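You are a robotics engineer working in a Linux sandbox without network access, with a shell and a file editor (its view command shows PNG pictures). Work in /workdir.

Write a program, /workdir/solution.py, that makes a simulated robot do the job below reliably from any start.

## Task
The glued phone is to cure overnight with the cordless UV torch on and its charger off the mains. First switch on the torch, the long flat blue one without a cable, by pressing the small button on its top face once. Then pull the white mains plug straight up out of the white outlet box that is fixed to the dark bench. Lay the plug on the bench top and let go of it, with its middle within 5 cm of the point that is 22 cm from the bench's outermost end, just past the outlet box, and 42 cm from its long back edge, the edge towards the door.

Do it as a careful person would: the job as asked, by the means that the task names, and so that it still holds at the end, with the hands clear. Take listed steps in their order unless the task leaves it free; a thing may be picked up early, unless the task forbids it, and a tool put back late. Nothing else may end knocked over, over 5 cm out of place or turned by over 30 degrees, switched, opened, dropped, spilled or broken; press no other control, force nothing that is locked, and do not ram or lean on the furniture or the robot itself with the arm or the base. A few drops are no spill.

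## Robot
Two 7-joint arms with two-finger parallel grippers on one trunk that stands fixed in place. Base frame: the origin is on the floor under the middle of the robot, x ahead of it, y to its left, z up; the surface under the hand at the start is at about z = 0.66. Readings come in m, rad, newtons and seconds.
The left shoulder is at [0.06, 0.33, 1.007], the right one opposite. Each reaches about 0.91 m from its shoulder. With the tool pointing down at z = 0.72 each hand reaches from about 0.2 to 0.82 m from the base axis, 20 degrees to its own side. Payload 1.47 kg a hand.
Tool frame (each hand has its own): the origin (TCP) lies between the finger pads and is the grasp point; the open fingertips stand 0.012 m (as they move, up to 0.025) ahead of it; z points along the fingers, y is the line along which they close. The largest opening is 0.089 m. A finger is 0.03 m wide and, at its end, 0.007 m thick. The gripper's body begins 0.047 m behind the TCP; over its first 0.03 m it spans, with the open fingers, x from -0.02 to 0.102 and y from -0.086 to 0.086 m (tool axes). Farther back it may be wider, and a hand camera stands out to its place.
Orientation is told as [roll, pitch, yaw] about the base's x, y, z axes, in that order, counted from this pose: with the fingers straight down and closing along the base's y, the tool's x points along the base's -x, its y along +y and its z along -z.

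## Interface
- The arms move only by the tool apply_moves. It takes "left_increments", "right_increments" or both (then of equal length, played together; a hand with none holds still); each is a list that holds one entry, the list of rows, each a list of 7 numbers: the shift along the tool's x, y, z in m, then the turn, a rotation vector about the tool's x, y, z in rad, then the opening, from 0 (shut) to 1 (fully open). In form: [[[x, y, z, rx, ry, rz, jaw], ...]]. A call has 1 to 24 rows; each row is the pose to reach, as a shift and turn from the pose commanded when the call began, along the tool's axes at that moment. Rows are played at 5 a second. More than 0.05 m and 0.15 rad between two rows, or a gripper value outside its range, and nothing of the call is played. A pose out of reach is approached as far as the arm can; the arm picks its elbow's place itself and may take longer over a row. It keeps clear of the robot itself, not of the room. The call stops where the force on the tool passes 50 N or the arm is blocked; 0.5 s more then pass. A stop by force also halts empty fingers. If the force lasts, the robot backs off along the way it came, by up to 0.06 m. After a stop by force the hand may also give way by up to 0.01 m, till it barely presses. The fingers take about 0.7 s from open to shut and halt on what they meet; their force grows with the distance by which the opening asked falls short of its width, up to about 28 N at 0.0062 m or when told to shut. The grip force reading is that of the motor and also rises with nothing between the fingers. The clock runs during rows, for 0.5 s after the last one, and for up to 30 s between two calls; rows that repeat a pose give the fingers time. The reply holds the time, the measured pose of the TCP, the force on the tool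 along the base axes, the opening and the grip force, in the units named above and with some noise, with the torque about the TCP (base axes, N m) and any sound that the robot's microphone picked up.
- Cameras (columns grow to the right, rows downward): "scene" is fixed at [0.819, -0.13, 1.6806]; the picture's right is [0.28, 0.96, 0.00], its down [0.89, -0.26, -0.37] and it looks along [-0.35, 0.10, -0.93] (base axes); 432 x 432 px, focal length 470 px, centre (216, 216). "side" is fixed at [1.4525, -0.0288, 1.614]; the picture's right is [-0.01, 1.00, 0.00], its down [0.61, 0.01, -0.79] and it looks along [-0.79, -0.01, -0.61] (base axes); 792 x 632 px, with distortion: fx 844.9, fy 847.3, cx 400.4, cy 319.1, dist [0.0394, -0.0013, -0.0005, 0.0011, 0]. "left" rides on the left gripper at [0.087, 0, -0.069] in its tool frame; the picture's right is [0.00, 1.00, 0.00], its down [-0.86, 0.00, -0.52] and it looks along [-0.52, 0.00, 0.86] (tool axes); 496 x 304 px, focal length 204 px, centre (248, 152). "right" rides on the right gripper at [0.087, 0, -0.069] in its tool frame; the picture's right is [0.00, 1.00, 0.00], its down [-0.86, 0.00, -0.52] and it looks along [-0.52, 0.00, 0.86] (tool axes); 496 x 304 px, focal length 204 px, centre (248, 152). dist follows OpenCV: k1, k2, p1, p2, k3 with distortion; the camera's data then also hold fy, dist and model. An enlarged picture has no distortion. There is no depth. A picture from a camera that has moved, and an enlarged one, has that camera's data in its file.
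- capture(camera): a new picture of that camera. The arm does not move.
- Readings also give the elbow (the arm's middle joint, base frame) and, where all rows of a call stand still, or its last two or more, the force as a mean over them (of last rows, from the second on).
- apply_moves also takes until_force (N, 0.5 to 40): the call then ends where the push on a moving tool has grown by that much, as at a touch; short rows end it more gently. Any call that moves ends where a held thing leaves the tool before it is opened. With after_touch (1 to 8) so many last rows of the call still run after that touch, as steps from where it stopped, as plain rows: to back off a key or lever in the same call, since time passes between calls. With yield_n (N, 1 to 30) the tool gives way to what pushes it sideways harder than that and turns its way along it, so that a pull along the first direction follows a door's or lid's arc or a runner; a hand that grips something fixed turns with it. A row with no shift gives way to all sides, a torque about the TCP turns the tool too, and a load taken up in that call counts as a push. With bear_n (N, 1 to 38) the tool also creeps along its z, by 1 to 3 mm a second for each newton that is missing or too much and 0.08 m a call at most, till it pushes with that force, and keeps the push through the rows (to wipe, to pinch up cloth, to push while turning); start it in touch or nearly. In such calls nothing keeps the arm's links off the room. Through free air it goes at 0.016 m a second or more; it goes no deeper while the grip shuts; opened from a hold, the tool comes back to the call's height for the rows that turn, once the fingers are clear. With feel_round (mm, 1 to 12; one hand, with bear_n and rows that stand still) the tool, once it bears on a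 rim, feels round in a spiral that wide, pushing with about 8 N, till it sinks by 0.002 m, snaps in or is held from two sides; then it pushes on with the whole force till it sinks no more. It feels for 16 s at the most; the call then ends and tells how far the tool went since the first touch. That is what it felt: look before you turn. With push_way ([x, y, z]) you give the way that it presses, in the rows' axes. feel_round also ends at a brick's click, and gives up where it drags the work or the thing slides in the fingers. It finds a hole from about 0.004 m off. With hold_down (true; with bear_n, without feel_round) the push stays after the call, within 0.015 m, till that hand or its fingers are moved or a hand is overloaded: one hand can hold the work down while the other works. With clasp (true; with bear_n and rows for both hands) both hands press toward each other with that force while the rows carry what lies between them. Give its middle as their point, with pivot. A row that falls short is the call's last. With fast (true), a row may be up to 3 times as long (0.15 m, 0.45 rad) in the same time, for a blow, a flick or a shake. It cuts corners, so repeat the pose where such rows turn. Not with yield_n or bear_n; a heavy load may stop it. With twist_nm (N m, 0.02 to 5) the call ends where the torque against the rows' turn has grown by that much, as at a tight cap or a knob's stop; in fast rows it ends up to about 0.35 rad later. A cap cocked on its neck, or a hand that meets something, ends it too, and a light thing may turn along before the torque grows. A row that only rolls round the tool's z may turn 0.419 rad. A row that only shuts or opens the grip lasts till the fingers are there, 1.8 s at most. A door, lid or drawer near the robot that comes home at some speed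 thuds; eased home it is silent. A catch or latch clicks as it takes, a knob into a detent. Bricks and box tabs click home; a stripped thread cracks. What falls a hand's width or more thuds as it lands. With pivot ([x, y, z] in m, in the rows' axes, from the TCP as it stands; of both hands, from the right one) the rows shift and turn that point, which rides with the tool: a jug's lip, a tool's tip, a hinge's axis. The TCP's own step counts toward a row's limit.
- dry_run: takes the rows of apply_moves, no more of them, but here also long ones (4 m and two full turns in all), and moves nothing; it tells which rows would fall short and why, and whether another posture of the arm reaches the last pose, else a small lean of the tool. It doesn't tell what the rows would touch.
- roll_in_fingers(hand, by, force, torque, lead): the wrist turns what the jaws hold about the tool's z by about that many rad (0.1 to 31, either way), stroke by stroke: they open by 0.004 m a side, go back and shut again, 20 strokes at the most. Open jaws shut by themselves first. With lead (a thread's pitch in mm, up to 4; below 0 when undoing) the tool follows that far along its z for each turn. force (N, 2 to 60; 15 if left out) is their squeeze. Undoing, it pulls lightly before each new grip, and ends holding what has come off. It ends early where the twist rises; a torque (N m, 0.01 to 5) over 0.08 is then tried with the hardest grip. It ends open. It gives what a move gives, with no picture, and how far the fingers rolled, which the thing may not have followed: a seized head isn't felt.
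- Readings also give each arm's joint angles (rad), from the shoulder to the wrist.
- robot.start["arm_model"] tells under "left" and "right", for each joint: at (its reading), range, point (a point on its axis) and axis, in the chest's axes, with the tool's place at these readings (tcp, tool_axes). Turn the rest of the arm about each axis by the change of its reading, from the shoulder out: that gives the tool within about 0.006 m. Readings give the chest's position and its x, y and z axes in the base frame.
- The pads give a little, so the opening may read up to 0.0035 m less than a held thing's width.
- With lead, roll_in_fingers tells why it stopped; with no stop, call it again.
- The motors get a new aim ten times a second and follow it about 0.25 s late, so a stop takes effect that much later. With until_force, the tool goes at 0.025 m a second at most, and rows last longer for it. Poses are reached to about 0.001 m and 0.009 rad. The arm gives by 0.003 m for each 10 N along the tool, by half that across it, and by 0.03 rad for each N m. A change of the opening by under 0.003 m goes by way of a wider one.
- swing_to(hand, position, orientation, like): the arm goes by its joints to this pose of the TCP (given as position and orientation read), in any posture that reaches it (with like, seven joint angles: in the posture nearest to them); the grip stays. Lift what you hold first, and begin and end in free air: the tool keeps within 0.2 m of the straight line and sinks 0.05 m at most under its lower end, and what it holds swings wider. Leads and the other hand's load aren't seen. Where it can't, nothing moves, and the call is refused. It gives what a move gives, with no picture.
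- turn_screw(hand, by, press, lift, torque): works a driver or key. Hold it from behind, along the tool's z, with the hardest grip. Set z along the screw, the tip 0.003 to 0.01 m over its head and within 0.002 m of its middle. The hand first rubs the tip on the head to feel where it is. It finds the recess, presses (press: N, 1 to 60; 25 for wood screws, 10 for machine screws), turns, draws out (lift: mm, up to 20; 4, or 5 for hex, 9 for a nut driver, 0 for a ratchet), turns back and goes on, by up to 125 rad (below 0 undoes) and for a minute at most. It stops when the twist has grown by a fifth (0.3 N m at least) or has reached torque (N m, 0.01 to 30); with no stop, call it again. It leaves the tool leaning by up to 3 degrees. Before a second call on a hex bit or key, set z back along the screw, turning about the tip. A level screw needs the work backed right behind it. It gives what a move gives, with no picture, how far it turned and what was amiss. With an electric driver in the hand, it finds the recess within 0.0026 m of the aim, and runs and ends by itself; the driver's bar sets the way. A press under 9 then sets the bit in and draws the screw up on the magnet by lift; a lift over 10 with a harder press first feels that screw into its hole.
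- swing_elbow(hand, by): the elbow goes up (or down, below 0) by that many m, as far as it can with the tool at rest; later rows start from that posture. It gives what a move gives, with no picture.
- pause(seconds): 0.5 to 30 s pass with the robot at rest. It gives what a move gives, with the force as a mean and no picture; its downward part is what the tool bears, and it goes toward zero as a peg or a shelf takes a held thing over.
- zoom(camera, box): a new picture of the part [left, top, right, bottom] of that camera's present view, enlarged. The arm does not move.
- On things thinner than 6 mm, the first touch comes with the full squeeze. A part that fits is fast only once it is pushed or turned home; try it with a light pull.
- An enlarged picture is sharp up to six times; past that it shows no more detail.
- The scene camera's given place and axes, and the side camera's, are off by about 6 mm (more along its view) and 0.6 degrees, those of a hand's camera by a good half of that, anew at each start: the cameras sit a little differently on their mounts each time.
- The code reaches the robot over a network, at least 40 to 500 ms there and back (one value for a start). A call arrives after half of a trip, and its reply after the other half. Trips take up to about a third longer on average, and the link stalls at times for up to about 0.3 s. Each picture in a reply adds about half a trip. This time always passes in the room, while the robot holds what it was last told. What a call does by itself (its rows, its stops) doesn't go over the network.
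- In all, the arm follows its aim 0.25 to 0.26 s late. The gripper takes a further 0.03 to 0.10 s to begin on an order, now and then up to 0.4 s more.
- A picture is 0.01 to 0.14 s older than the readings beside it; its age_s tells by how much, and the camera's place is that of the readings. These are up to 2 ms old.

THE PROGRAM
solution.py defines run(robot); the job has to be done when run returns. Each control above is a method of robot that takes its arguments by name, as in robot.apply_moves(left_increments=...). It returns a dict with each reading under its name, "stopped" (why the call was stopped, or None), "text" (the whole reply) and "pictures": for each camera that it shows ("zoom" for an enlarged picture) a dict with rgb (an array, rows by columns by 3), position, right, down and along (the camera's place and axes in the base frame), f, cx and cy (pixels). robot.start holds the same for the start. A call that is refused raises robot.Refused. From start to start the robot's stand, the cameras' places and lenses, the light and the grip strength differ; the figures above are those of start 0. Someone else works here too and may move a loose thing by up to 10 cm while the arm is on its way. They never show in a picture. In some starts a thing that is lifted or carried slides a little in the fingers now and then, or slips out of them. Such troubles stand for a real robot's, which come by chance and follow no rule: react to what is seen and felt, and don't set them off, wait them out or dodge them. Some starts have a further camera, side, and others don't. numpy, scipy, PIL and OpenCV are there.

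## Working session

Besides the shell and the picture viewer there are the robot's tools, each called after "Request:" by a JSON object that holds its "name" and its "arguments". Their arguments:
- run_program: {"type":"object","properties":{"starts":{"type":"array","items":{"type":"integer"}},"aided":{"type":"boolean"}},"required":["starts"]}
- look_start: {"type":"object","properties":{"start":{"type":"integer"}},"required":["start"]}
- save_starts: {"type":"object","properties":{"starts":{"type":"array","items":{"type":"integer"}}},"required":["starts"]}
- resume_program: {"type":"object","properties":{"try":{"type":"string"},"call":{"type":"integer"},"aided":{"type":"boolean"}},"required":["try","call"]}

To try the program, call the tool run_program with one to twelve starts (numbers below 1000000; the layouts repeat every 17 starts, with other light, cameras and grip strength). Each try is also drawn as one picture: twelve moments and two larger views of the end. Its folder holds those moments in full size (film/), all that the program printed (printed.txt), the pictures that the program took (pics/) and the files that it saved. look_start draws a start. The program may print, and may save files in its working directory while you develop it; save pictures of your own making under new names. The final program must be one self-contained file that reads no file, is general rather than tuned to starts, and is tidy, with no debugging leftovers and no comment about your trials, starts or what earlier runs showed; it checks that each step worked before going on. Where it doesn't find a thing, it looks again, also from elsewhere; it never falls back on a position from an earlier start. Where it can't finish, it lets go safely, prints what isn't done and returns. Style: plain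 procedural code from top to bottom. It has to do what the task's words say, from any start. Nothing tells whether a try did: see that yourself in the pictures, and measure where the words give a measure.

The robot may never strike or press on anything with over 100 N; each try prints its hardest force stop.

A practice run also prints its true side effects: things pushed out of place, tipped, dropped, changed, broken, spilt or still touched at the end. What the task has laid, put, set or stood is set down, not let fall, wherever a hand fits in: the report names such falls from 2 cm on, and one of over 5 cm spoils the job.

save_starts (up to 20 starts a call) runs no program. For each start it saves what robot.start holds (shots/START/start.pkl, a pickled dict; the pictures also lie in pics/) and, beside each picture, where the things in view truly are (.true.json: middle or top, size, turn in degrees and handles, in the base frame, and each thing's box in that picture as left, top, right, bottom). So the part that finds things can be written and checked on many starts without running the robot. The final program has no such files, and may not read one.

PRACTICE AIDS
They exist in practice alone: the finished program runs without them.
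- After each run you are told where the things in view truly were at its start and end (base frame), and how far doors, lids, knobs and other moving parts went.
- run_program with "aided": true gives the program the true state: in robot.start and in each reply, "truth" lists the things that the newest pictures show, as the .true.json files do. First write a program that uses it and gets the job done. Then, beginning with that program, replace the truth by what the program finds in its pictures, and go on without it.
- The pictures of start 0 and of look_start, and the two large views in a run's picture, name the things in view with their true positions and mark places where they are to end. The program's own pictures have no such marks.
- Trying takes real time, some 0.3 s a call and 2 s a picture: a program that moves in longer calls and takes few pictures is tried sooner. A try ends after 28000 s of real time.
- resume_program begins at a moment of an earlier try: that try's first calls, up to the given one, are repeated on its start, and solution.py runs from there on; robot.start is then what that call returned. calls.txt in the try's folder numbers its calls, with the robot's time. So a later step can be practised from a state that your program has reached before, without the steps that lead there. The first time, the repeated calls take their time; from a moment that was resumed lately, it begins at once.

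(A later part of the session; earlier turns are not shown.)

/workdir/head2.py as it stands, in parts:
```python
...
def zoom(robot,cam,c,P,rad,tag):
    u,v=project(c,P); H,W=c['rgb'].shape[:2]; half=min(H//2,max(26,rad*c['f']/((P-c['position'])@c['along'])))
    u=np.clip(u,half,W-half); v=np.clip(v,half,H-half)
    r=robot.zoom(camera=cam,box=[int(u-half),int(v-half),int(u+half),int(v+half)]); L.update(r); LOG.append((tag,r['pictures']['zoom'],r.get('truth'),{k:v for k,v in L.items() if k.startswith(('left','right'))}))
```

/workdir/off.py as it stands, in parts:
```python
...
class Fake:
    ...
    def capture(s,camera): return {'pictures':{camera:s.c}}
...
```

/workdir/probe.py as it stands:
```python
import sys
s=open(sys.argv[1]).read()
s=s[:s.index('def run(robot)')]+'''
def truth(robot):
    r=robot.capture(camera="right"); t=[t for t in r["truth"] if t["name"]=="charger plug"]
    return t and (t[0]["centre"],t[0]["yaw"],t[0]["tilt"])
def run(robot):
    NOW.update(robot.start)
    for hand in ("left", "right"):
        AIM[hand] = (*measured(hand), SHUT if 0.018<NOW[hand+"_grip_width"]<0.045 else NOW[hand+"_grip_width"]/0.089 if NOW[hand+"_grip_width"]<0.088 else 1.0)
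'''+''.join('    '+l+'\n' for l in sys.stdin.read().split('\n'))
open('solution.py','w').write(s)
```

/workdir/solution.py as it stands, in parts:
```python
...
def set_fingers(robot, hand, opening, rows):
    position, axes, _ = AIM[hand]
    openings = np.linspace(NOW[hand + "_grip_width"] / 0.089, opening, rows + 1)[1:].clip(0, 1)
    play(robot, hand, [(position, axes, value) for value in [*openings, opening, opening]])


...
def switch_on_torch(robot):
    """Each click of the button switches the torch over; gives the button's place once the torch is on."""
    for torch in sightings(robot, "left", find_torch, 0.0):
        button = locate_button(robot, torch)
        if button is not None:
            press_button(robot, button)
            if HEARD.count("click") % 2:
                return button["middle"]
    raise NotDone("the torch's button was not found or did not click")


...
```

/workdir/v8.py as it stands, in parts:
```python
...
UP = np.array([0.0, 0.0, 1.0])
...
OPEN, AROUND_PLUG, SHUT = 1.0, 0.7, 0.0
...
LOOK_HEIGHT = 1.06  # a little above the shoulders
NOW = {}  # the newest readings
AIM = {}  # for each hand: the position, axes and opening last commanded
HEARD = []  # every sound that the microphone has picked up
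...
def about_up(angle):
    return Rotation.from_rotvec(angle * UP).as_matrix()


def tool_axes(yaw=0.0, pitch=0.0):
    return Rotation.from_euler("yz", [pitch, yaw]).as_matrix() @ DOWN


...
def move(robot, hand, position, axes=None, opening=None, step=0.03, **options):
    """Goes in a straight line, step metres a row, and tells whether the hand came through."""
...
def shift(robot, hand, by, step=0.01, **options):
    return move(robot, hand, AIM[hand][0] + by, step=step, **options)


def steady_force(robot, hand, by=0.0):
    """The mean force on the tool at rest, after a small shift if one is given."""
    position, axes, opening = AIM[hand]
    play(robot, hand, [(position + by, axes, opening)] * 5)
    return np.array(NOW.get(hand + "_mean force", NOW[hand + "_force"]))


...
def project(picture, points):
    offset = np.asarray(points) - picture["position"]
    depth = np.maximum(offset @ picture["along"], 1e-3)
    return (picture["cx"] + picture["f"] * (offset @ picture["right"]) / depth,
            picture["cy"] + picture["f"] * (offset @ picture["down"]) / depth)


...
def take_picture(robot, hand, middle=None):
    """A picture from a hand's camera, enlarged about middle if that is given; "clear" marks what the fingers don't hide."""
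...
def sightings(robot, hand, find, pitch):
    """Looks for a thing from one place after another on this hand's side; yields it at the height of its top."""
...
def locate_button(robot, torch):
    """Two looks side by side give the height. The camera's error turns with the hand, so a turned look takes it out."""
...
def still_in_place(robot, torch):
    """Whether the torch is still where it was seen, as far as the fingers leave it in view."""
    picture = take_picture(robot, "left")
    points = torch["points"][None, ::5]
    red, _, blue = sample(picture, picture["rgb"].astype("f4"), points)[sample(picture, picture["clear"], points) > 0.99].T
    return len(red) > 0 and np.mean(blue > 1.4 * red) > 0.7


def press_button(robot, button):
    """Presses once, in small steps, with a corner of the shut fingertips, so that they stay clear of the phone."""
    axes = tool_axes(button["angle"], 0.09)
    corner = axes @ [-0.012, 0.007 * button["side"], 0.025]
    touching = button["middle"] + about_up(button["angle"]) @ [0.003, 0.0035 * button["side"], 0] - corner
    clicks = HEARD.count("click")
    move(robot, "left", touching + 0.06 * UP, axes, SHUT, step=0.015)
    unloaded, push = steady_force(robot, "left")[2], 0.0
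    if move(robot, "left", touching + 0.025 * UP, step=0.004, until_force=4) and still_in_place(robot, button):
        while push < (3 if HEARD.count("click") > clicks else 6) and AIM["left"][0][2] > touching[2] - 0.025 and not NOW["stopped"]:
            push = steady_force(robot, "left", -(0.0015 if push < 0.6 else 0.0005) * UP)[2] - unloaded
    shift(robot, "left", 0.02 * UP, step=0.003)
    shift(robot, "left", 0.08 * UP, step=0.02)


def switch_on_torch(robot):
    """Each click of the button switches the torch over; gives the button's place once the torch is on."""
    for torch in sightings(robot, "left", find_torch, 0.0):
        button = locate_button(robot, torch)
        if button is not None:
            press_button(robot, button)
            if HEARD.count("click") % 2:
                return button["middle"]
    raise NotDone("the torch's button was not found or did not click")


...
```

Request:
{"name": "run_program", "arguments": {"starts": [202], "aided": true}}

```text
start 202: the program ran to its end; ended at 147 s after 104 calls; force stops 0; side effects: none; picture: runs/041_start202/film.png
truly, at the start (base frame, m): uv torch button middle [0.47, 0.173, 0.786], slid to -0.0 (shut 0.0, open 0.002); charger plug middle [0.705, -0.2, 0.802], turned -90.0 degrees; steel spudger middle [0.448, 0.091, 0.804], turned 121.0 degrees; gold usb plug middle [0.426, 0.083, 0.78], turned -85.0 degrees; cream usb plug middle [0.428, 0.061, 0.78], turned -85.0 degrees; white usb plug middle [0.43, 0.042, 0.78], turned -85.0 degrees; glue tube middle [0.342, 0.088, 0.775], turned -93.0 degrees; blue bit holder middle [0.396, 0.111, 0.763], turned -71.0 degrees; usb charger middle [0.481, 0.068, 0.781], turned -85.0 degrees; black usb-c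 plug middle [0.361, 0.112, 0.763], turned -86.0 degrees; green screwdriver middle [0.447, 0.106, 0.765], turned -83.0 degrees; cable tag middle [0.345, 0.105, 0.762], turned -90.0 degrees; gold usb-c plug middle [0.338, 0.053, 0.763], turned -96.0 degrees; foil scrap middle [0.417, 0.07, 0.761], turned -90.0 degrees; uv curing torch middle [0.485, 0.16, 0.776], turned -79.0 degrees; charger cord middle [0.596, -0.067, 0.78]
truly, at the end (base frame, m): uv torch button middle [0.47, 0.173, 0.786], slid to -0.0 (shut 0.0, open 0.002); charger plug middle [0.705, -0.2, 0.802], turned -90.0 degrees; steel spudger middle [0.448, 0.091, 0.804], turned 121.0 degrees; uv curing torch middle [0.485, 0.16, 0.776], turned -79.0 degrees; brown usb-c plug middle [0.445, 0.182, 0.769], turned -76.0 degrees; rubber band middle [0.554, 0.189, 0.791], turned -101.0 degrees; red backing film middle [0.415, 0.21, 0.77], turned -90.0 degrees; smartphone middle [0.556, 0.205, 0.791], turned -99.0 degrees; gold usb plug middle [0.426, 0.083, 0.78], turned -85.0 degrees; round opening pick middle [0.395, 0.2, 0.77], turned -90.0 degrees; green screwdriver middle [0.447, 0.106, 0.765], turned -83.0 degrees; usb charger middle [0.481, 0.068, 0.781], turned -85.0 degrees; dirty usb cable middle [0.404, 0.233, 0.771]; rubber block middle [0.548, 0.228, 0.778], turned -100.0 degrees; pull tab middle [0.553, 0.141, 0.767], turned -90.0 degrees; cream usb plug middle [0.428, 0.061, 0.78], turned -85.0 degrees
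truly, parts that move: uv torch button slides from 0 (shut) to 2 (open) mm: -0 at the start, -0 to 1.5 on the way, -0 at the end; tweezer leaf turns from 0 (shut) to 10 (open) degrees: -0 at the start, -0 to -0 on the way, -0 at the end
torch [-0.0, -2.0, 1.0]
false press []
torch [-0.0, -2.0, 1.0]
torch [0.0, -1.0, 1.0]
torch [0.0, -2.0, 1.0]
torch [0.0, -2.0, 1.0]
135.4 left [0.4636, 0.1666, 0.8125] [0.2, 1.1, 1.9] ['heard: click']
['click']
```

```bash
cd /workdir && python probe.py v8.py <<'E'
rng=np.random.default_rng(int(robot.start["pictures"]["right"]["rgb"].sum()))
torch=next(sightings(robot,"left",find_torch,0.0)); button=locate_button(robot,torch)
axes = tool_axes(button["angle"], 0.09)
corner = axes @ [-0.012, 0.007 * button["side"], 0.025]
touching = button["middle"] + about_up(button["angle"]) @ [0.003, 0.0035 * button["side"], 0] - corner
move(robot, "left", touching + 0.06 * UP, axes, SHUT, step=0.015); robot.capture(camera="left")
def now(): return [round(1000*t.get("now"),1) for t in NOW["truth"] if t["name"]=="uv torch button"][0]
counts=[]
for k in range(45):
    n0=len(HEARD); log=[]
    move(robot,"left",np.array([*touching[:2]+rng.normal(0,0.0007,2),0.818+rng.uniform(0,0.0015)]),step=0.004)
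    unloaded, push = steady_force(robot, "left")[2], 0.0
    while push < (3 if len(HEARD) > n0 else 6) and AIM["left"][0][2] > 0.805 and not NOW["stopped"]:
        n=len(HEARD)
        push = steady_force(robot, "left", -(0.0015 if push < 0.6 else 0.0005) * UP)[2] - unloaded
        log.append(f"{NOW['left_position'][2]:.4f}/{now()}/{push:.1f}"+"".join(HEARD[n:]))
    n=len(HEARD); shift(robot, "left", 0.009 * UP, step=0.003); log.append("up"+"".join(HEARD[n:]))
    counts.append(len(HEARD)-n0)
    if counts[-1]!=1: print(k,NOW["time"],*log)
print(counts)
shift(robot,"left",0.05*UP)
E
```

```text
(no output)
```

Request:
{"name": "run_program", "arguments": {"starts": [202,201,204], "aided": true}}

```text
start 202: the program ran to its end; ended at 887 s after 561 calls; force stops 0; side effects: none; picture: runs/042_start202/film.png
truly, at the start (base frame, m): uv torch button middle [0.47, 0.173, 0.786], slid to -0.0 (shut 0.0, open 0.002); charger plug middle [0.705, -0.2, 0.802], turned -90.0 degrees; steel spudger middle [0.448, 0.091, 0.804], turned 121.0 degrees; gold usb plug middle [0.426, 0.083, 0.78], turned -85.0 degrees; cream usb plug middle [0.428, 0.061, 0.78], turned -85.0 degrees; white usb plug middle [0.43, 0.042, 0.78], turned -85.0 degrees; glue tube middle [0.342, 0.088, 0.775], turned -93.0 degrees; blue bit holder middle [0.396, 0.111, 0.763], turned -71.0 degrees; usb charger middle [0.481, 0.068, 0.781], turned -85.0 degrees; black usb-c plug middle [0.361, 0.112, 0.763], turned -86.0 degrees; green screwdriver middle [0.447, 0.106, 0.765], turned -83.0 degrees; cable tag middle [0.345, 0.105, 0.762], turned -90.0 degrees; gold usb-c plug middle [0.338, 0.053, 0.763], turned -96.0 degrees; foil scrap middle [0.417, 0.07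, 0.761], turned -90.0 degrees; uv curing torch middle [0.485, 0.16, 0.776], turned -79.0 degrees; charger cord middle [0.596, -0.067, 0.78]
truly, at the end (base frame, m): uv torch button middle [0.467, 0.154, 0.786], slid to -0.0 (shut 0.0, open 0.002); charger plug middle [0.705, -0.2, 0.802], turned -90.0 degrees; steel spudger middle [0.448, 0.091, 0.804], turned 121.0 degrees; uv curing torch middle [0.481, 0.14, 0.776], turned -84.0 degrees; brown usb-c plug middle [0.445, 0.182, 0.769], turned -76.0 degrees; red backing film middle [0.415, 0.21, 0.77], turned -90.0 degrees; round opening pick middle [0.395, 0.2, 0.77], turned -90.0 degrees; green screwdriver middle [0.447, 0.104, 0.765], turned -84.0 degrees; gold usb plug middle [0.426, 0.083, 0.78], turned -85.0 degrees; dirty usb cable middle [0.404, 0.233, 0.771]; blue bit holder middle [0.396, 0.107, 0.763], turned -86.0 degrees; rubber band middle [0.554, 0.189, 0.791], turned -101.0 degrees; usb charger middle [0.481, 0.068, 0.781], turned -85.0 degrees; cream usb plug middle [0.428, 0.061, 0.78], turned -85.0 degrees; smartphone middle [0.556, 0.205, 0.791], turned -99.0 degrees; rubber foot middle [0.432, 0.072, 0.763], turned -90.0 degrees
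truly, parts that move: uv torch button slides from 0 (shut) to 2 (open) mm: -0 at the start, -0 to 1.5 on the way, -0 at the end
39 783.9 0.8177/-0.0/-0.2 0.8158/-0.0/-0.4 0.8146/-0.0/-0.1 0.8132/-0.0/-0.3 0.8119/0.2/0.8 0.8119/0.2/0.7 0.8107/-0.0/0.5 0.8106/-0.0/3.5 0.8106/-0.0/3.8 0.8106/-0.0/3.4 0.8105/-0.0/6.0 0.8105/-0.0/8.3 up
42 844.2 0.8185/-0.0/0.0 0.8175/-0.0/0.1 0.8158/-0.0/0.1 0.8149/-0.0/0.2 0.8128/-0.0/-0.2 0.8117/-0.0/0.3 0.8105/-0.0/2.3 0.8097/-0.0/0.2 0.8074/-0.0/0.1 0.8065/-0.0/0.1 0.8056/-0.0/0.3 up
43 863.4 0.8186/-0.0/0.3 0.8164/-0.0/0.4 0.8156/-0.0/0.2 0.8135/-0.0/0.2 0.8121/-0.0/0.2 0.8100/-0.0/0.1 0.8091/-0.0/0.0 0.8081/-0.0/0.1 0.8061/-0.0/0.1 up
44 884.5 0.8186/-0.0/-0.3 0.8176/-0.0/-0.3 0.8155/-0.0/0.1 0.8145/-0.0/-0.1 0.8123/-0.0/0.0 0.8113/-0.0/0.1 0.8092/-0.0/-0.1 0.8072/-0.0/0.0 0.8063/-0.0/0.3 0.8045/-0.0/-0.2 up
[1, 1, 1, 1, 1, 1, 1, 1, 1, 1, 1, 1, 1, 1, 1, 1, 1, 1, 1, 1, 1, 1, 1, 1, 1, 1, 1, 1, 1, 1, 1, 1, 1, 1, 1, 1, 1, 1, 1, 0, 1, 1, 0, 0, 0]

start 201: the program ran to its end; ended at 921 s after 597 calls; force stops 0; side effects: none; picture: runs/042_start201/film.png
truly, at the start (base frame, m): uv torch button middle [0.47, 0.123, 0.786], slid to -0.0 (shut 0.0, open 0.002); charger plug middle [0.705, -0.25, 0.802], turned -90.0 degrees; steel spudger middle [0.448, 0.041, 0.804], turned 121.0 degrees; red backing film middle [0.415, 0.16, 0.77], turned -90.0 degrees; dirty usb cable middle [0.404, 0.183, 0.771]; brown usb-c plug middle [0.445, 0.132, 0.769], turned -76.0 degrees; uv curing torch middle [0.485, 0.11, 0.776], turned -79.0 degrees; round opening pick middle [0.395, 0.15, 0.77], turned -90.0 degrees; rubber band middle [0.554, 0.139, 0.791], turned -101.0 degrees; smartphone middle [0.556, 0.155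, 0.791], turned -99.0 degrees; flux tin middle [0.503, 0.254, 0.786], turned -90.0 degrees; contact eraser middle [0.516, 0.223, 0.773], turned -90.0 degrees; gold usb plug middle [0.426, 0.033, 0.78], turned -85.0 degrees; green screwdriver middle [0.447, 0.056, 0.765], turned -83.0 degrees; cleaning toothbrush middle [0.535, 0.246, 0.777], turned -73.0 degrees; blue bit holder middle [0.396, 0.061, 0.763], turned -71.0 degrees
truly, at the end (base frame, m): uv torch button middle [0.472, 0.119, 0.786], slid to -0.0 (shut 0.0, open 0.002); charger plug middle [0.705, -0.25, 0.802], turned -90.0 degrees; steel spudger middle [0.448, 0.041, 0.804], turned 121.0 degrees; uv curing torch middle [0.487, 0.106, 0.776], turned -80.0 degrees; brown usb-c plug middle [0.445, 0.132, 0.769], turned -76.0 degrees; red backing film middle [0.415, 0.16, 0.77], turned -90.0 degrees; round opening pick middle [0.395, 0.15, 0.77], turned -90.0 degrees; green screwdriver middle [0.447, 0.056, 0.765], turned -83.0 degrees; gold usb plug middle [0.426, 0.033, 0.78], turned -85.0 degrees; dirty usb cable middle [0.404, 0.183, 0.771]; blue bit holder middle [0.396, 0.061, 0.763], turned -71.0 degrees; rubber band middle [0.554, 0.139, 0.791], turned -101.0 degrees; usb charger middle [0.481, 0.018, 0.781], turned -85.0 degrees; cream usb plug middle [0.428, 0.011, 0.78], turned -85.0 degrees; smartphone middle [0.556, 0.155, 0.791], turned -99.0 degrees; rubber foot middle [0.432, 0.022, 0.763], turned -90.0 degrees
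truly, parts that move: uv torch button slides from 0 (shut) to 2 (open) mm: -0 at the start, -0 to 1.5 on the way, -0 at the end
4 0.8107/-0.0/0.1 0.8106/-0.0/3.9 0.8106/-0.0/4.2 0.8106/-0.0/5.7 0.8106/-0.0/5.4 0.8105/-0.0/7.9 up
33 679.4 0.8186/-0.0/0.1 0.8171/-0.0/0.3 0.8162/-0.0/0.0 0.8142/-0.0/0.4 0.8129/-0.0/0.2 0.8115/-0.0/0.2 0.8107/-0.0/1.7 0.8107/-0.0/2.7 0.8107/-0.0/5.0 0.8107/-0.0/7.0 up
34 699.5 0.8174/-0.0/0.1 0.8162/-0.0/0.2 0.8155/-0.0/-0.2 0.8134/-0.0/0.0 0.8125/-0.0/-0.1 0.8105/-0.0/0.8 0.8105/-0.0/2.7 0.8105/-0.0/2.8 0.8105/-0.0/5.1 0.8105/-0.0/6.3 up
35 719.6 0.8183/-0.0/0.1 0.8174/-0.0/-0.1 0.8151/-0.0/-0.1 0.8139/-0.0/-0.0 0.8128/-0.0/0.2 0.8117/-0.0/-0.1 0.8106/-0.0/2.5 0.8106/-0.0/4.4 0.8106/-0.0/4.5 0.8106/-0.0/6.0 up
36 741.4 0.8190/-0.0/0.1 0.8168/-0.0/0.3 0.8160/-0.0/0.3 0.8140/-0.0/0.2 0.8130/-0.0/0.4 0.8112/-0.0/0.3 0.8108/-0.0/1.8 0.8108/-0.0/2.8 0.8108/-0.0/5.6 0.8108/-0.0/5.4 0.8108/-0.0/7.7 up
37 763.1 0.8180/-0.0/0.3 0.8164/-0.0/-0.0 0.8146/-0.0/-0.1 0.8136/-0.0/0.1 0.8117/-0.0/0.1 0.8107/-0.0/1.1 0.8107/-0.0/1.3 0.8107/-0.0/2.6 0.8107/-0.0/4.7 0.8107/-0.0/4.8 0.8107/-0.0/7.2 up
38 786.5 0.8174/-0.0/-0.1 0.8166/-0.0/-0.0 0.8155/-0.0/-0.2 0.8136/-0.0/-0.2 0.8125/-0.0/-0.3 0.8107/-0.0/0.3 0.8106/-0.0/2.6 0.8106/-0.0/3.6 0.8106/-0.0/3.6 0.8106/-0.0/5.9 0.8106/-0.0/5.7 0.8105/-0.0/8.1 up
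39 808.4 0.8190/-0.0/0.0 0.8170/-0.0/-0.0 0.8155/-0.0/0.2 0.8138/-0.0/-0.2 0.8124/-0.0/0.0 0.8111/-0.0/0.1 0.8107/-0.0/2.4 0.8107/-0.0/2.4 0.8107/-0.0/5.0 0.8107/-0.0/5.1 0.8107/-0.0/7.0 up
40 832.0 0.8189/-0.0/0.0 0.8177/-0.0/0.2 0.8154/-0.0/-0.1 0.8146/-0.0/0.2 0.8123/-0.0/0.3 0.8116/-0.0/0.1 0.8108/-0.0/1.3 0.8108/-0.0/2.6 0.8108/-0.0/4.7 0.8108/-0.0/5.0 0.8108/-0.0/5.0 0.8108/-0.0/6.9 up
41 853.7 0.8181/-0.0/0.1 0.8160/-0.0/0.3 0.8153/-0.0/0.1 0.8132/-0.0/0.1 0.8119/-0.0/0.1 0.8105/-0.0/1.3 0.8105/-0.0/1.4 0.8105/-0.0/3.3 0.8105/-0.0/5.3 0.8105/-0.0/5.2 0.8105/-0.0/7.6 up
42 875.6 0.8185/-0.0/0.0 0.8177/-0.0/0.3 0.8153/-0.0/0.1 0.8142/-0.0/0.1 0.8123/-0.0/0.2 0.8114/-0.0/0.3 0.8107/-0.0/2.6 0.8107/-0.0/2.7 0.8107/-0.0/5.1 0.8107/-0.0/4.3 0.8107/-0.0/6.4 up
43 897.4 0.8187/-0.0/-0.2 0.8173/-0.0/-0.4 0.8153/-0.0/-0.3 0.8144/-0.0/0.0 0.8127/-0.0/-0.5 0.8111/-0.0/-0.3 0.8106/-0.0/2.3 0.8106/-0.0/4.9 0.8106/-0.0/5.1 0.8106/-0.0/4.6 0.8105/-0.0/7.0 up
44 919.2 0.8188/-0.0/0.2 0.8170/-0.0/0.1 0.8159/-0.0/-0.0 0.8148/-0.0/-0.1 0.8128/-0.0/0.2 0.8113/-0.0/0.2 0.8108/-0.0/2.3 0.8108/-0.0/2.7 0.8108/-0.0/4.8 0.8108/-0.0/4.8 0.8107/-0.0/6.8 up
[1, 1, 1, 1, 1, 1, 1, 1, 1, 1, 1, 1, 1, 1, 1, 1, 1, 1, 1, 1, 1, 1, 1, 1, 1, 1, 1, 1, 1, 1, 0, 0, 0, 0, 0, 0, 0, 0, 0, 0, 0, 0, 0, 0, 0]

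start 204: the program ran to its end; ended at 1115 s after 579 calls; force stops 0; side effects: pink tab tipped; picture: runs/042_start204/film.png
truly, at the start (base frame, m): uv torch button middle [0.52, 0.173, 0.786], slid to -0.0 (shut 0.0, open 0.002); charger plug middle [0.755, -0.2, 0.802], turned -90.0 degrees; steel spudger middle [0.498, 0.091, 0.804], turned 121.0 degrees; round opening pick middle [0.445, 0.2, 0.77], turned -90.0 degrees; red backing film middle [0.465, 0.21, 0.77], turned -90.0 degrees; gold usb plug middle [0.476, 0.083, 0.78], turned -85.0 degrees; dirty usb cable middle [0.454, 0.233, 0.771]; brown usb-c plug middle [0.495, 0.182, 0.769], turned -76.0 degrees; glue tube middle [0.392, 0.088, 0.775], turned -93.0 degrees; uv curing torch middle [0.535, 0.16, 0.776], turned -79.0 degrees; blue bit holder middle [0.446, 0.111, 0.763], turned -71.0 degrees; black usb-c plug middle [0.411, 0.112, 0.763], turned -86.0 degrees; cream usb plug middle [0.478, 0.061, 0.78], turned -85.0 degrees; green screwdriver middle [0.497, 0.106, 0.765], turned -83.0 degrees; white usb plug middle [0.48, 0.042, 0.78], turned -85.0 degrees; usb charger middle [0.531, 0.068, 0.781], turned -85.0 degrees
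truly, at the end (base frame, m): uv torch button middle [0.523, 0.155, 0.786], slid to -0.0 (shut 0.0, open 0.002); charger plug middle [0.755, -0.2, 0.802], turned -90.0 degrees; steel spudger middle [0.498, 0.091, 0.804], turned 121.0 degrees; brown usb-c plug middle [0.495, 0.182, 0.769], turned -76.0 degrees; uv curing torch middle [0.536, 0.141, 0.776], turned -85.0 degrees; red backing film middle [0.465, 0.21, 0.77], turned -90.0 degrees; round opening pick middle [0.445, 0.2, 0.77], turned -90.0 degrees; green screwdriver middle [0.497, 0.105, 0.765], turned -83.0 degrees; gold usb plug middle [0.476, 0.083, 0.78], turned -85.0 degrees; dirty usb cable middle [0.454, 0.233, 0.771]; rubber band middle [0.604, 0.189, 0.791], turned -101.0 degrees; blue bit holder middle [0.446, 0.108, 0.763], turned -82.0 degrees; usb charger middle [0.531, 0.068, 0.781], turned -85.0 degrees; smartphone middle [0.606, 0.205, 0.791], turned -99.0 degrees; cream usb plug middle [0.478, 0.061, 0.78], turned -85.0 degrees; rubber foot middle [0.482, 0.072, 0.763], turned -90.0 degrees
truly, parts that move: uv torch button slides from 0 (shut) to 2 (open) mm: -0 at the start, -0 to 1.5 on the way, -0 at the end
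/0.2 0.8144/-0.0/0.4 0.8133/-0.0/0.3 0.8123/-0.0/0.3 0.8100/-0.0/0.2 0.8092/-0.0/0.5 0.8081/-0.0/0.2 0.8059/-0.0/0.1 up
32 817.8 0.8187/-0.0/0.3 0.8177/-0.0/0.4 0.8154/-0.0/0.5 0.8135/-0.0/0.1 0.8126/-0.0/0.3 0.8106/-0.0/0.2 0.8096/-0.0/0.4 0.8074/-0.0/0.3 0.8060/-0.0/0.2 0.8051/-0.0/0.1 up
33 843.0 0.8187/-0.0/-0.2 0.8174/-0.0/0.1 0.8164/-0.0/-0.0 0.8145/-0.0/-0.0 0.8134/-0.0/0.1 0.8113/-0.0/-0.1 0.8101/-0.0/-0.2 0.8082/-0.0/0.1 0.8067/-0.0/-0.2 0.8048/-0.0/-0.2 up
34 866.3 0.8186/-0.0/0.2 0.8165/-0.0/-0.0 0.8151/-0.0/0.2 0.8131/-0.0/-0.2 0.8124/-0.0/-0.4 0.8098/-0.0/0.2 0.8090/-0.0/-0.2 0.8070/-0.0/-0.4 0.8058/-0.0/-0.1 up
35 891.5 0.8192/-0.0/-0.3 0.8171/-0.0/-0.4 0.8161/-0.0/-0.2 0.8141/-0.0/-0.2 0.8121/-0.0/-0.3 0.8111/-0.0/-0.3 0.8091/-0.0/-0.1 0.8081/-0.0/-0.1 0.8059/-0.0/-0.2 0.8044/-0.0/-0.2 up
36 916.9 0.8183/-0.0/-0.1 0.8175/-0.0/-0.0 0.8150/-0.0/0.2 0.8141/-0.0/-0.1 0.8127/-0.0/0.1 0.8107/-0.0/0.1 0.8098/-0.0/-0.1 0.8078/-0.0/0.0 0.8064/-0.0/0.1 0.8050/-0.0/0.1 up
37 942.0 0.8188/-0.0/-0.1 0.8167/-0.0/0.3 0.8154/-0.0/0.1 0.8146/-0.0/0.0 0.8138/-0.0/0.1 0.8118/-0.0/-0.1 0.8107/-0.0/0.0 0.8085/-0.0/0.2 0.8066/-0.0/0.3 0.8052/-0.0/0.2 up
38 965.4 0.8170/-0.0/-0.0 0.8164/-0.0/-0.1 0.8143/-0.0/-0.2 0.8132/-0.0/-0.2 0.8112/-0.0/-0.2 0.8101/-0.0/0.2 0.8092/-0.0/0.2 0.8071/-0.0/0.0 0.8055/-0.0/0.1 up
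39 990.6 0.8191/-0.0/0.4 0.8181/-0.0/0.0 0.8158/-0.0/0.1 0.8149/-0.0/0.2 0.8136/-0.0/0.1 0.8116/-0.0/0.1 0.8106/-0.0/0.1 0.8088/-0.0/0.3 0.8068/-0.0/0.3 0.8057/-0.0/-0.1 up
40 1013.8 0.8181/-0.0/-0.3 0.8167/-0.0/-0.1 0.8158/-0.0/-0.0 0.8135/-0.0/-0.1 0.8116/-0.0/0.0 0.8104/-0.0/-0.1 0.8095/-0.0/-0.1 0.8074/-0.0/0.0 0.8064/-0.0/0.0 up
41 1039.2 0.8193/-0.0/-0.2 0.8184/-0.0/-0.2 0.8160/-0.0/0.3 0.8143/-0.0/0.4 0.8132/-0.0/0.2 0.8113/-0.0/-0.2 0.8102/-0.0/0.2 0.8094/-0.0/0.3 0.8073/-0.0/0.1 0.8064/-0.0/0.3 up
42 1064.5 0.8192/-0.0/-0.2 0.8169/-0.0/-0.1 0.8159/-0.0/-0.0 0.8136/-0.0/-0.1 0.8130/-0.0/-0.2 0.8115/-0.0/-0.2 0.8092/-0.0/-0.3 0.8081/-0.0/0.0 0.8060/-0.0/-0.2 0.8054/-0.0/-0.3 up
43 1089.7 0.8183/-0.0/-0.2 0.8162/-0.0/-0.2 0.8152/-0.0/-0.1 0.8143/-0.0/-0.3 0.8117/-0.0/-0.2 0.8108/-0.0/-0.1 0.8095/-0.0/-0.2 0.8077/-0.0/0.1 0.8067/-0.0/-0.0 0.8051/-0.0/-0.2 up
44 1112.8 0.8177/-0.0/0.1 0.8158/-0.0/-0.0 0.8142/-0.0/-0.1 0.8134/-0.0/-0.1 0.8109/-0.0/-0.1 0.8097/-0.0/0.1 0.8085/-0.0/0.0 0.8072/-0.0/-0.1 0.8049/-0.0/0.1 up
[1, 1, 1, 1, 1, 1, 1, 1, 1, 1, 1, 1, 1, 1, 1, 1, 1, 1, 1, 1, 1, 1, 1, 1, 1, 1, 1, 1, 1, 0, 0, 0, 0, 0, 0, 0, 0, 0, 0, 0, 0, 0, 0, 0, 0]
```

```bash
cd /workdir && python - <<'E'
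s=open('v8.py').read()
old=s[s.index('def press_button'):s.index('def switch_on_torch')]
new='''def push_home(robot, floor):
    """Feels down for the button's spring, goes through the click in one stroke and ends at the button's stop."""
    clicks, push = HEARD.count("click"), 0.0
    unloaded = [steady_force(robot, "left")[2]]
    while AIM["left"][0][2] > floor and not NOW["stopped"]:
        clicked = HEARD.count("click") > clicks
        if push > (3 if clicked else 6):
            return
        force = steady_force(robot, "left", -(0.0017 if 0.5 < push < 2 and not clicked else 0.0005) * UP)[2]
        push = force - np.mean(unloaded[-8:])
        if push < 0.5:
            unloaded.append(force)


def press_button(robot, button):
    """Presses once with a corner of the shut fingertips, so that they stay clear of the phone."""
    axes = tool_axes(button["angle"], 0.09)
    corner = axes @ [-0.012, 0.007 * button["side"], 0.025]
    touching = button["middle"] + about_up(button["angle"]) @ [0.003, 0.0035 * button["side"], 0] - corner
    move(robot, "left", touching + 0.06 * UP, axes, SHUT, step=0.015)
    steady_force(robot, "left")
    if move(robot, "left", touching + 0.025 * UP, step=0.004, until_force=4) and still_in_place(robot, button):
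        push_home(robot, touching[2] - 0.025)
    shift(robot, "left", 0.02 * UP, step=0.003)
    shift(robot, "left", 0.08 * UP, step=0.02)


'''
open('v9.py','w').write(s.replace(old,new))
E
python probe.py v9.py <<'E'
from PIL import Image
def shots(tag):
    out=[]
    for yaw,off in ((button["angle"],[0,0,0]),(button["angle"]+np.pi/2,[0,0,0])):
        axes=tool_axes(yaw); move(robot,"left",torch["middle"]+axes@[-0.01,0,-0.14],axes,OPEN)
        out.append(cv2.resize(take_picture(robot,"left",torch["middle"])["rgb"],(420,420)))
    move(robot,"left",np.array([0.35,0.3,LOOK_HEIGHT]),tool_axes(),OPEN)
    for cam in ("scene","side"):
        if cam in robot.start["pictures"]:
            u,v=project(robot.start["pictures"][cam],torch["middle"]); h=60 if cam=="scene" else 80
            out.append(cv2.resize(robot.zoom(camera=cam,box=[int(u-h),int(v-h),int(u+h),int(v+h)])["pictures"]["zoom"]["rgb"],(420,420)))
    return np.hstack(out)
torch=next(sightings(robot,"left",find_torch,0.0)); button=locate_button(robot,torch)
a=shots(0); button=locate_button(robot,torch)
sf=steady_force
def logged(robot,hand,by=0.0):
    n=len(HEARD); f=sf(robot,hand,by); now=[round(1000*t.get("now"),1) for t in NOW["truth"] if t["name"]=="uv torch button"]
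    if now and now[0]>0 or f[2]>0.5: print(f"{now}/{f[2]:.1f}"+"".join(HEARD[n:]),end=" ")
    return f
globals()["steady_force"]=logged
press_button(robot,button); print(HEARD)
b=shots(1)
Image.fromarray(np.vstack([a,b])).save("before_after.png")
E
```

```text
(no output)
```

Request:
{"name": "run_program", "arguments": {"starts": [0], "aided": true}}

```text
start 0: the program ran to its end; ended at 158 s after 116 calls; force stops 0; side effects: none; picture: runs/043_start0/film.png
truly, at the start (base frame, m): uv torch button middle [0.52, 0.173, 0.786], slid to -0.0 (shut 0.0, open 0.002); charger plug middle [0.755, -0.2, 0.802], turned -90.0 degrees; charger cord middle [0.646, -0.067, 0.78]; glue tube middle [0.392, 0.088, 0.775], turned -93.0 degrees; steel spudger middle [0.498, 0.091, 0.804], turned 121.0 degrees; glue cap middle [0.334, 0.091, 0.767], turned -93.0 degrees; round opening pick middle [0.445, 0.2, 0.77], turned -90.0 degrees; black usb-c plug middle [0.411, 0.112, 0.763], turned -86.0 degrees; dirty usb cable middle [0.454, 0.233, 0.771]; red backing film middle [0.465, 0.21, 0.77], turned -90.0 degrees; black usb plug middle [0.496, -0.259, 0.667], turned -160.0 degrees; blue bit holder middle [0.446, 0.111, 0.763], turned -71.0 degrees; gold usb plug middle [0.476, 0.083, 0.78], turned -85.0 degrees; soldering iron middle [0.367, 0.313, 0.776], turned -23.0 degrees; gold usb-c plug middle [0.388, 0.053, 0.763], turned -96.0 degrees; cream usb plug middle [0.478, 0.061, 0.78], turned -85.0 degrees
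truly, at the end (base frame, m): uv torch button middle [0.52, 0.173, 0.786], slid to -0.0 (shut 0.0, open 0.002); charger plug middle [0.755, -0.2, 0.802], turned -90.0 degrees; soldering iron middle [0.367, 0.313, 0.776], turned -23.0 degrees; dirty usb cable middle [0.454, 0.233, 0.771]; sim holder middle [0.4, 0.424, 0.772], turned -83.0 degrees; shield can middle [0.424, 0.416, 0.772], turned -83.0 degrees; round opening pick middle [0.445, 0.2, 0.77], turned -90.0 degrees; red backing film middle [0.465, 0.21, 0.77], turned -90.0 degrees; charger cord middle [0.646, -0.067, 0.78]; phone main board middle [0.422, 0.432, 0.771], turned -83.0 degrees; soldering mat middle [0.514, 0.372, 0.768], turned -83.0 degrees; black usb plug middle [0.496, -0.259, 0.667], turned -160.0 degrees; flux tin middle [0.553, 0.304, 0.786], turned -90.0 degrees; red rubbing stone middle [0.543, 0.331, 0.776], turned -82.0 degrees; brown usb-c plug middle [0.495, 0.182, 0.769], turned -76.0 degrees; tweezer leaf middle [0.403, 0.501, 0.775], turned to -0.0 degrees (shut 0.0, open 10.0)
truly, parts that move: uv torch button slides from 0 (shut) to 2 (open) mm: -0 at the start, -0 to 1.5 on the way, -0 at the end; tweezer leaf turns from 0 (shut) to 10 (open) degrees: -0 at the start, -0 to -0 on the way, -0 at the end
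[0.2]/0.9 [1.5]/2.2click [1.5]/2.2 [1.5]/2.9 [1.5]/4.9 ['click']
```

View /workdir/runs/043_start0/before_after.png

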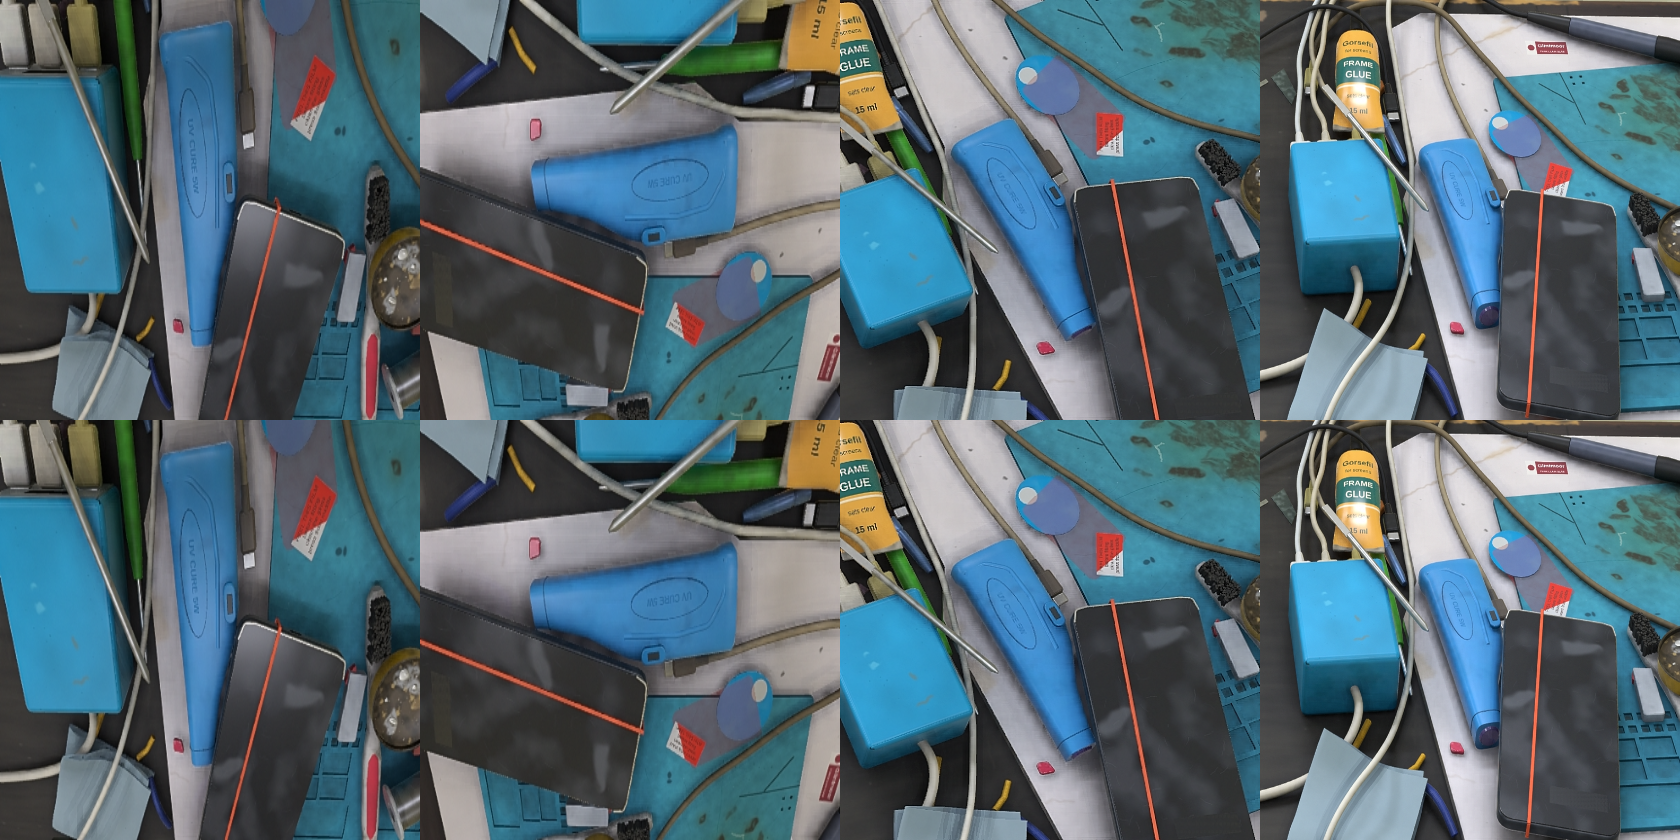

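```bash
cd /workdir && python - <<'E'
from PIL import Image; import numpy as np
a=np.array(Image.open('runs/043_start0/before_after.png')).astype(float)
t,b=a[:420],a[420:]
for name,(x0,y0,x1,y1) in {"lens side":(1478,310,1496,325),"button side":(1491,191,1498,201),"lens scene":(1076,329,1088,335),"body":(1440,170,1470,230),"mat ahead":(1480,335,1498,360)}.items():
    print(name,t[y0:y1,x0:x1].mean((0,1)).round(),b[y0:y1,x0:x1].mean((0,1)).round())
E
```

```text
lens side [53. 54. 80.] [53. 53. 79.]
button side [ 69. 102. 131.] [ 69. 101. 130.]
lens scene [62. 67. 94.] [61. 66. 95.]
body [ 84. 153. 217.] [ 84. 153. 217.]
mat ahead [149. 149. 157.] [148. 147. 156.]
```

```bash
cd /workdir && python - <<'E'
s=open('v9.py').read()
def rep(a,b):
    global s
    assert s.count(a)==1,a
    s=s.replace(a,b)
rep('''    clicks, push = HEARD.count("click"), 0.0
    unloaded = [steady_force(robot, "left")[2]]
    while AIM["left"][0][2] > floor and not NOW["stopped"]:
        clicked = HEARD.count("click") > clicks
        if push > (3 if clicked else 6):
            return
        force = steady_force(robot, "left", -(0.0017 if 0.5 < push < 2 and not clicked else 0.0005) * UP)[2]
''','''    unloaded, push = [steady_force(robot, "left")[2]], 0.0
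    while push < (3 if "click" in HEARD else 6) and AIM["left"][0][2] > floor and not NOW["stopped"]:
        on_spring = 0.5 < push < 2 and "click" not in HEARD
        force = steady_force(robot, "left", -(0.0017 if on_spring else 0.0005) * UP)[2]
''')
rep('''    steady_force(robot, "left")
    if move(''','''    set_fingers(robot, "left", SHUT, 3)
    if move(''')
rep('''    """Each click of the button switches the torch over; gives the button's place once the torch is on."""''',
    '''    """Gives the button's place once it has clicked; a press without a click is tried again after a new look."""''')
rep('''            if HEARD.count("click") % 2:
                return button["middle"]
''','''            if "click" in HEARD:
                return button["middle"]
            print("The button has not clicked; looking for it again.")
''')
open('v10.py','w').write(s)
E
cp v10.py solution.py && python -c "import solution" && sed -n '/^def push_home/,/^# -.*the plug/p' solution.py
```

```text
def push_home(robot, floor):
    """Feels down for the button's spring, goes through the click in one stroke and ends at the button's stop."""
    unloaded, push = [steady_force(robot, "left")[2]], 0.0
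    while push < (3 if "click" in HEARD else 6) and AIM["left"][0][2] > floor and not NOW["stopped"]:
        on_spring = 0.5 < push < 2 and "click" not in HEARD
        force = steady_force(robot, "left", -(0.0017 if on_spring else 0.0005) * UP)[2]
        push = force - np.mean(unloaded[-8:])
        if push < 0.5:
            unloaded.append(force)


def press_button(robot, button):
    """Presses once with a corner of the shut fingertips, so that they stay clear of the phone."""
    axes = tool_axes(button["angle"], 0.09)
    corner = axes @ [-0.012, 0.007 * button["side"], 0.025]
    touching = button["middle"] + about_up(button["angle"]) @ [0.003, 0.0035 * button["side"], 0] - corner
    move(robot, "left", touching + 0.06 * UP, axes, SHUT, step=0.015)
    set_fingers(robot, "left", SHUT, 3)
    if move(robot, "left", touching + 0.025 * UP, step=0.004, until_force=4) and still_in_place(robot, button):
        push_home(robot, touching[2] - 0.025)
    shift(robot, "left", 0.02 * UP, step=0.003)
    shift(robot, "left", 0.08 * UP, step=0.02)


def switch_on_torch(robot):
    """Gives the button's place once it has clicked; a press without a click is tried again after a new look."""
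    for torch in sightings(robot, "left", find_torch, 0.0):
        button = locate_button(robot, torch)
        if button is not None:
            press_button(robot, button)
            if "click" in HEARD:
                return button["middle"]
            print("The button has not clicked; looking for it again.")
    raise NotDone("the torch's button was not found or did not click")


# ---------------------------------------------------------------- the plug
```

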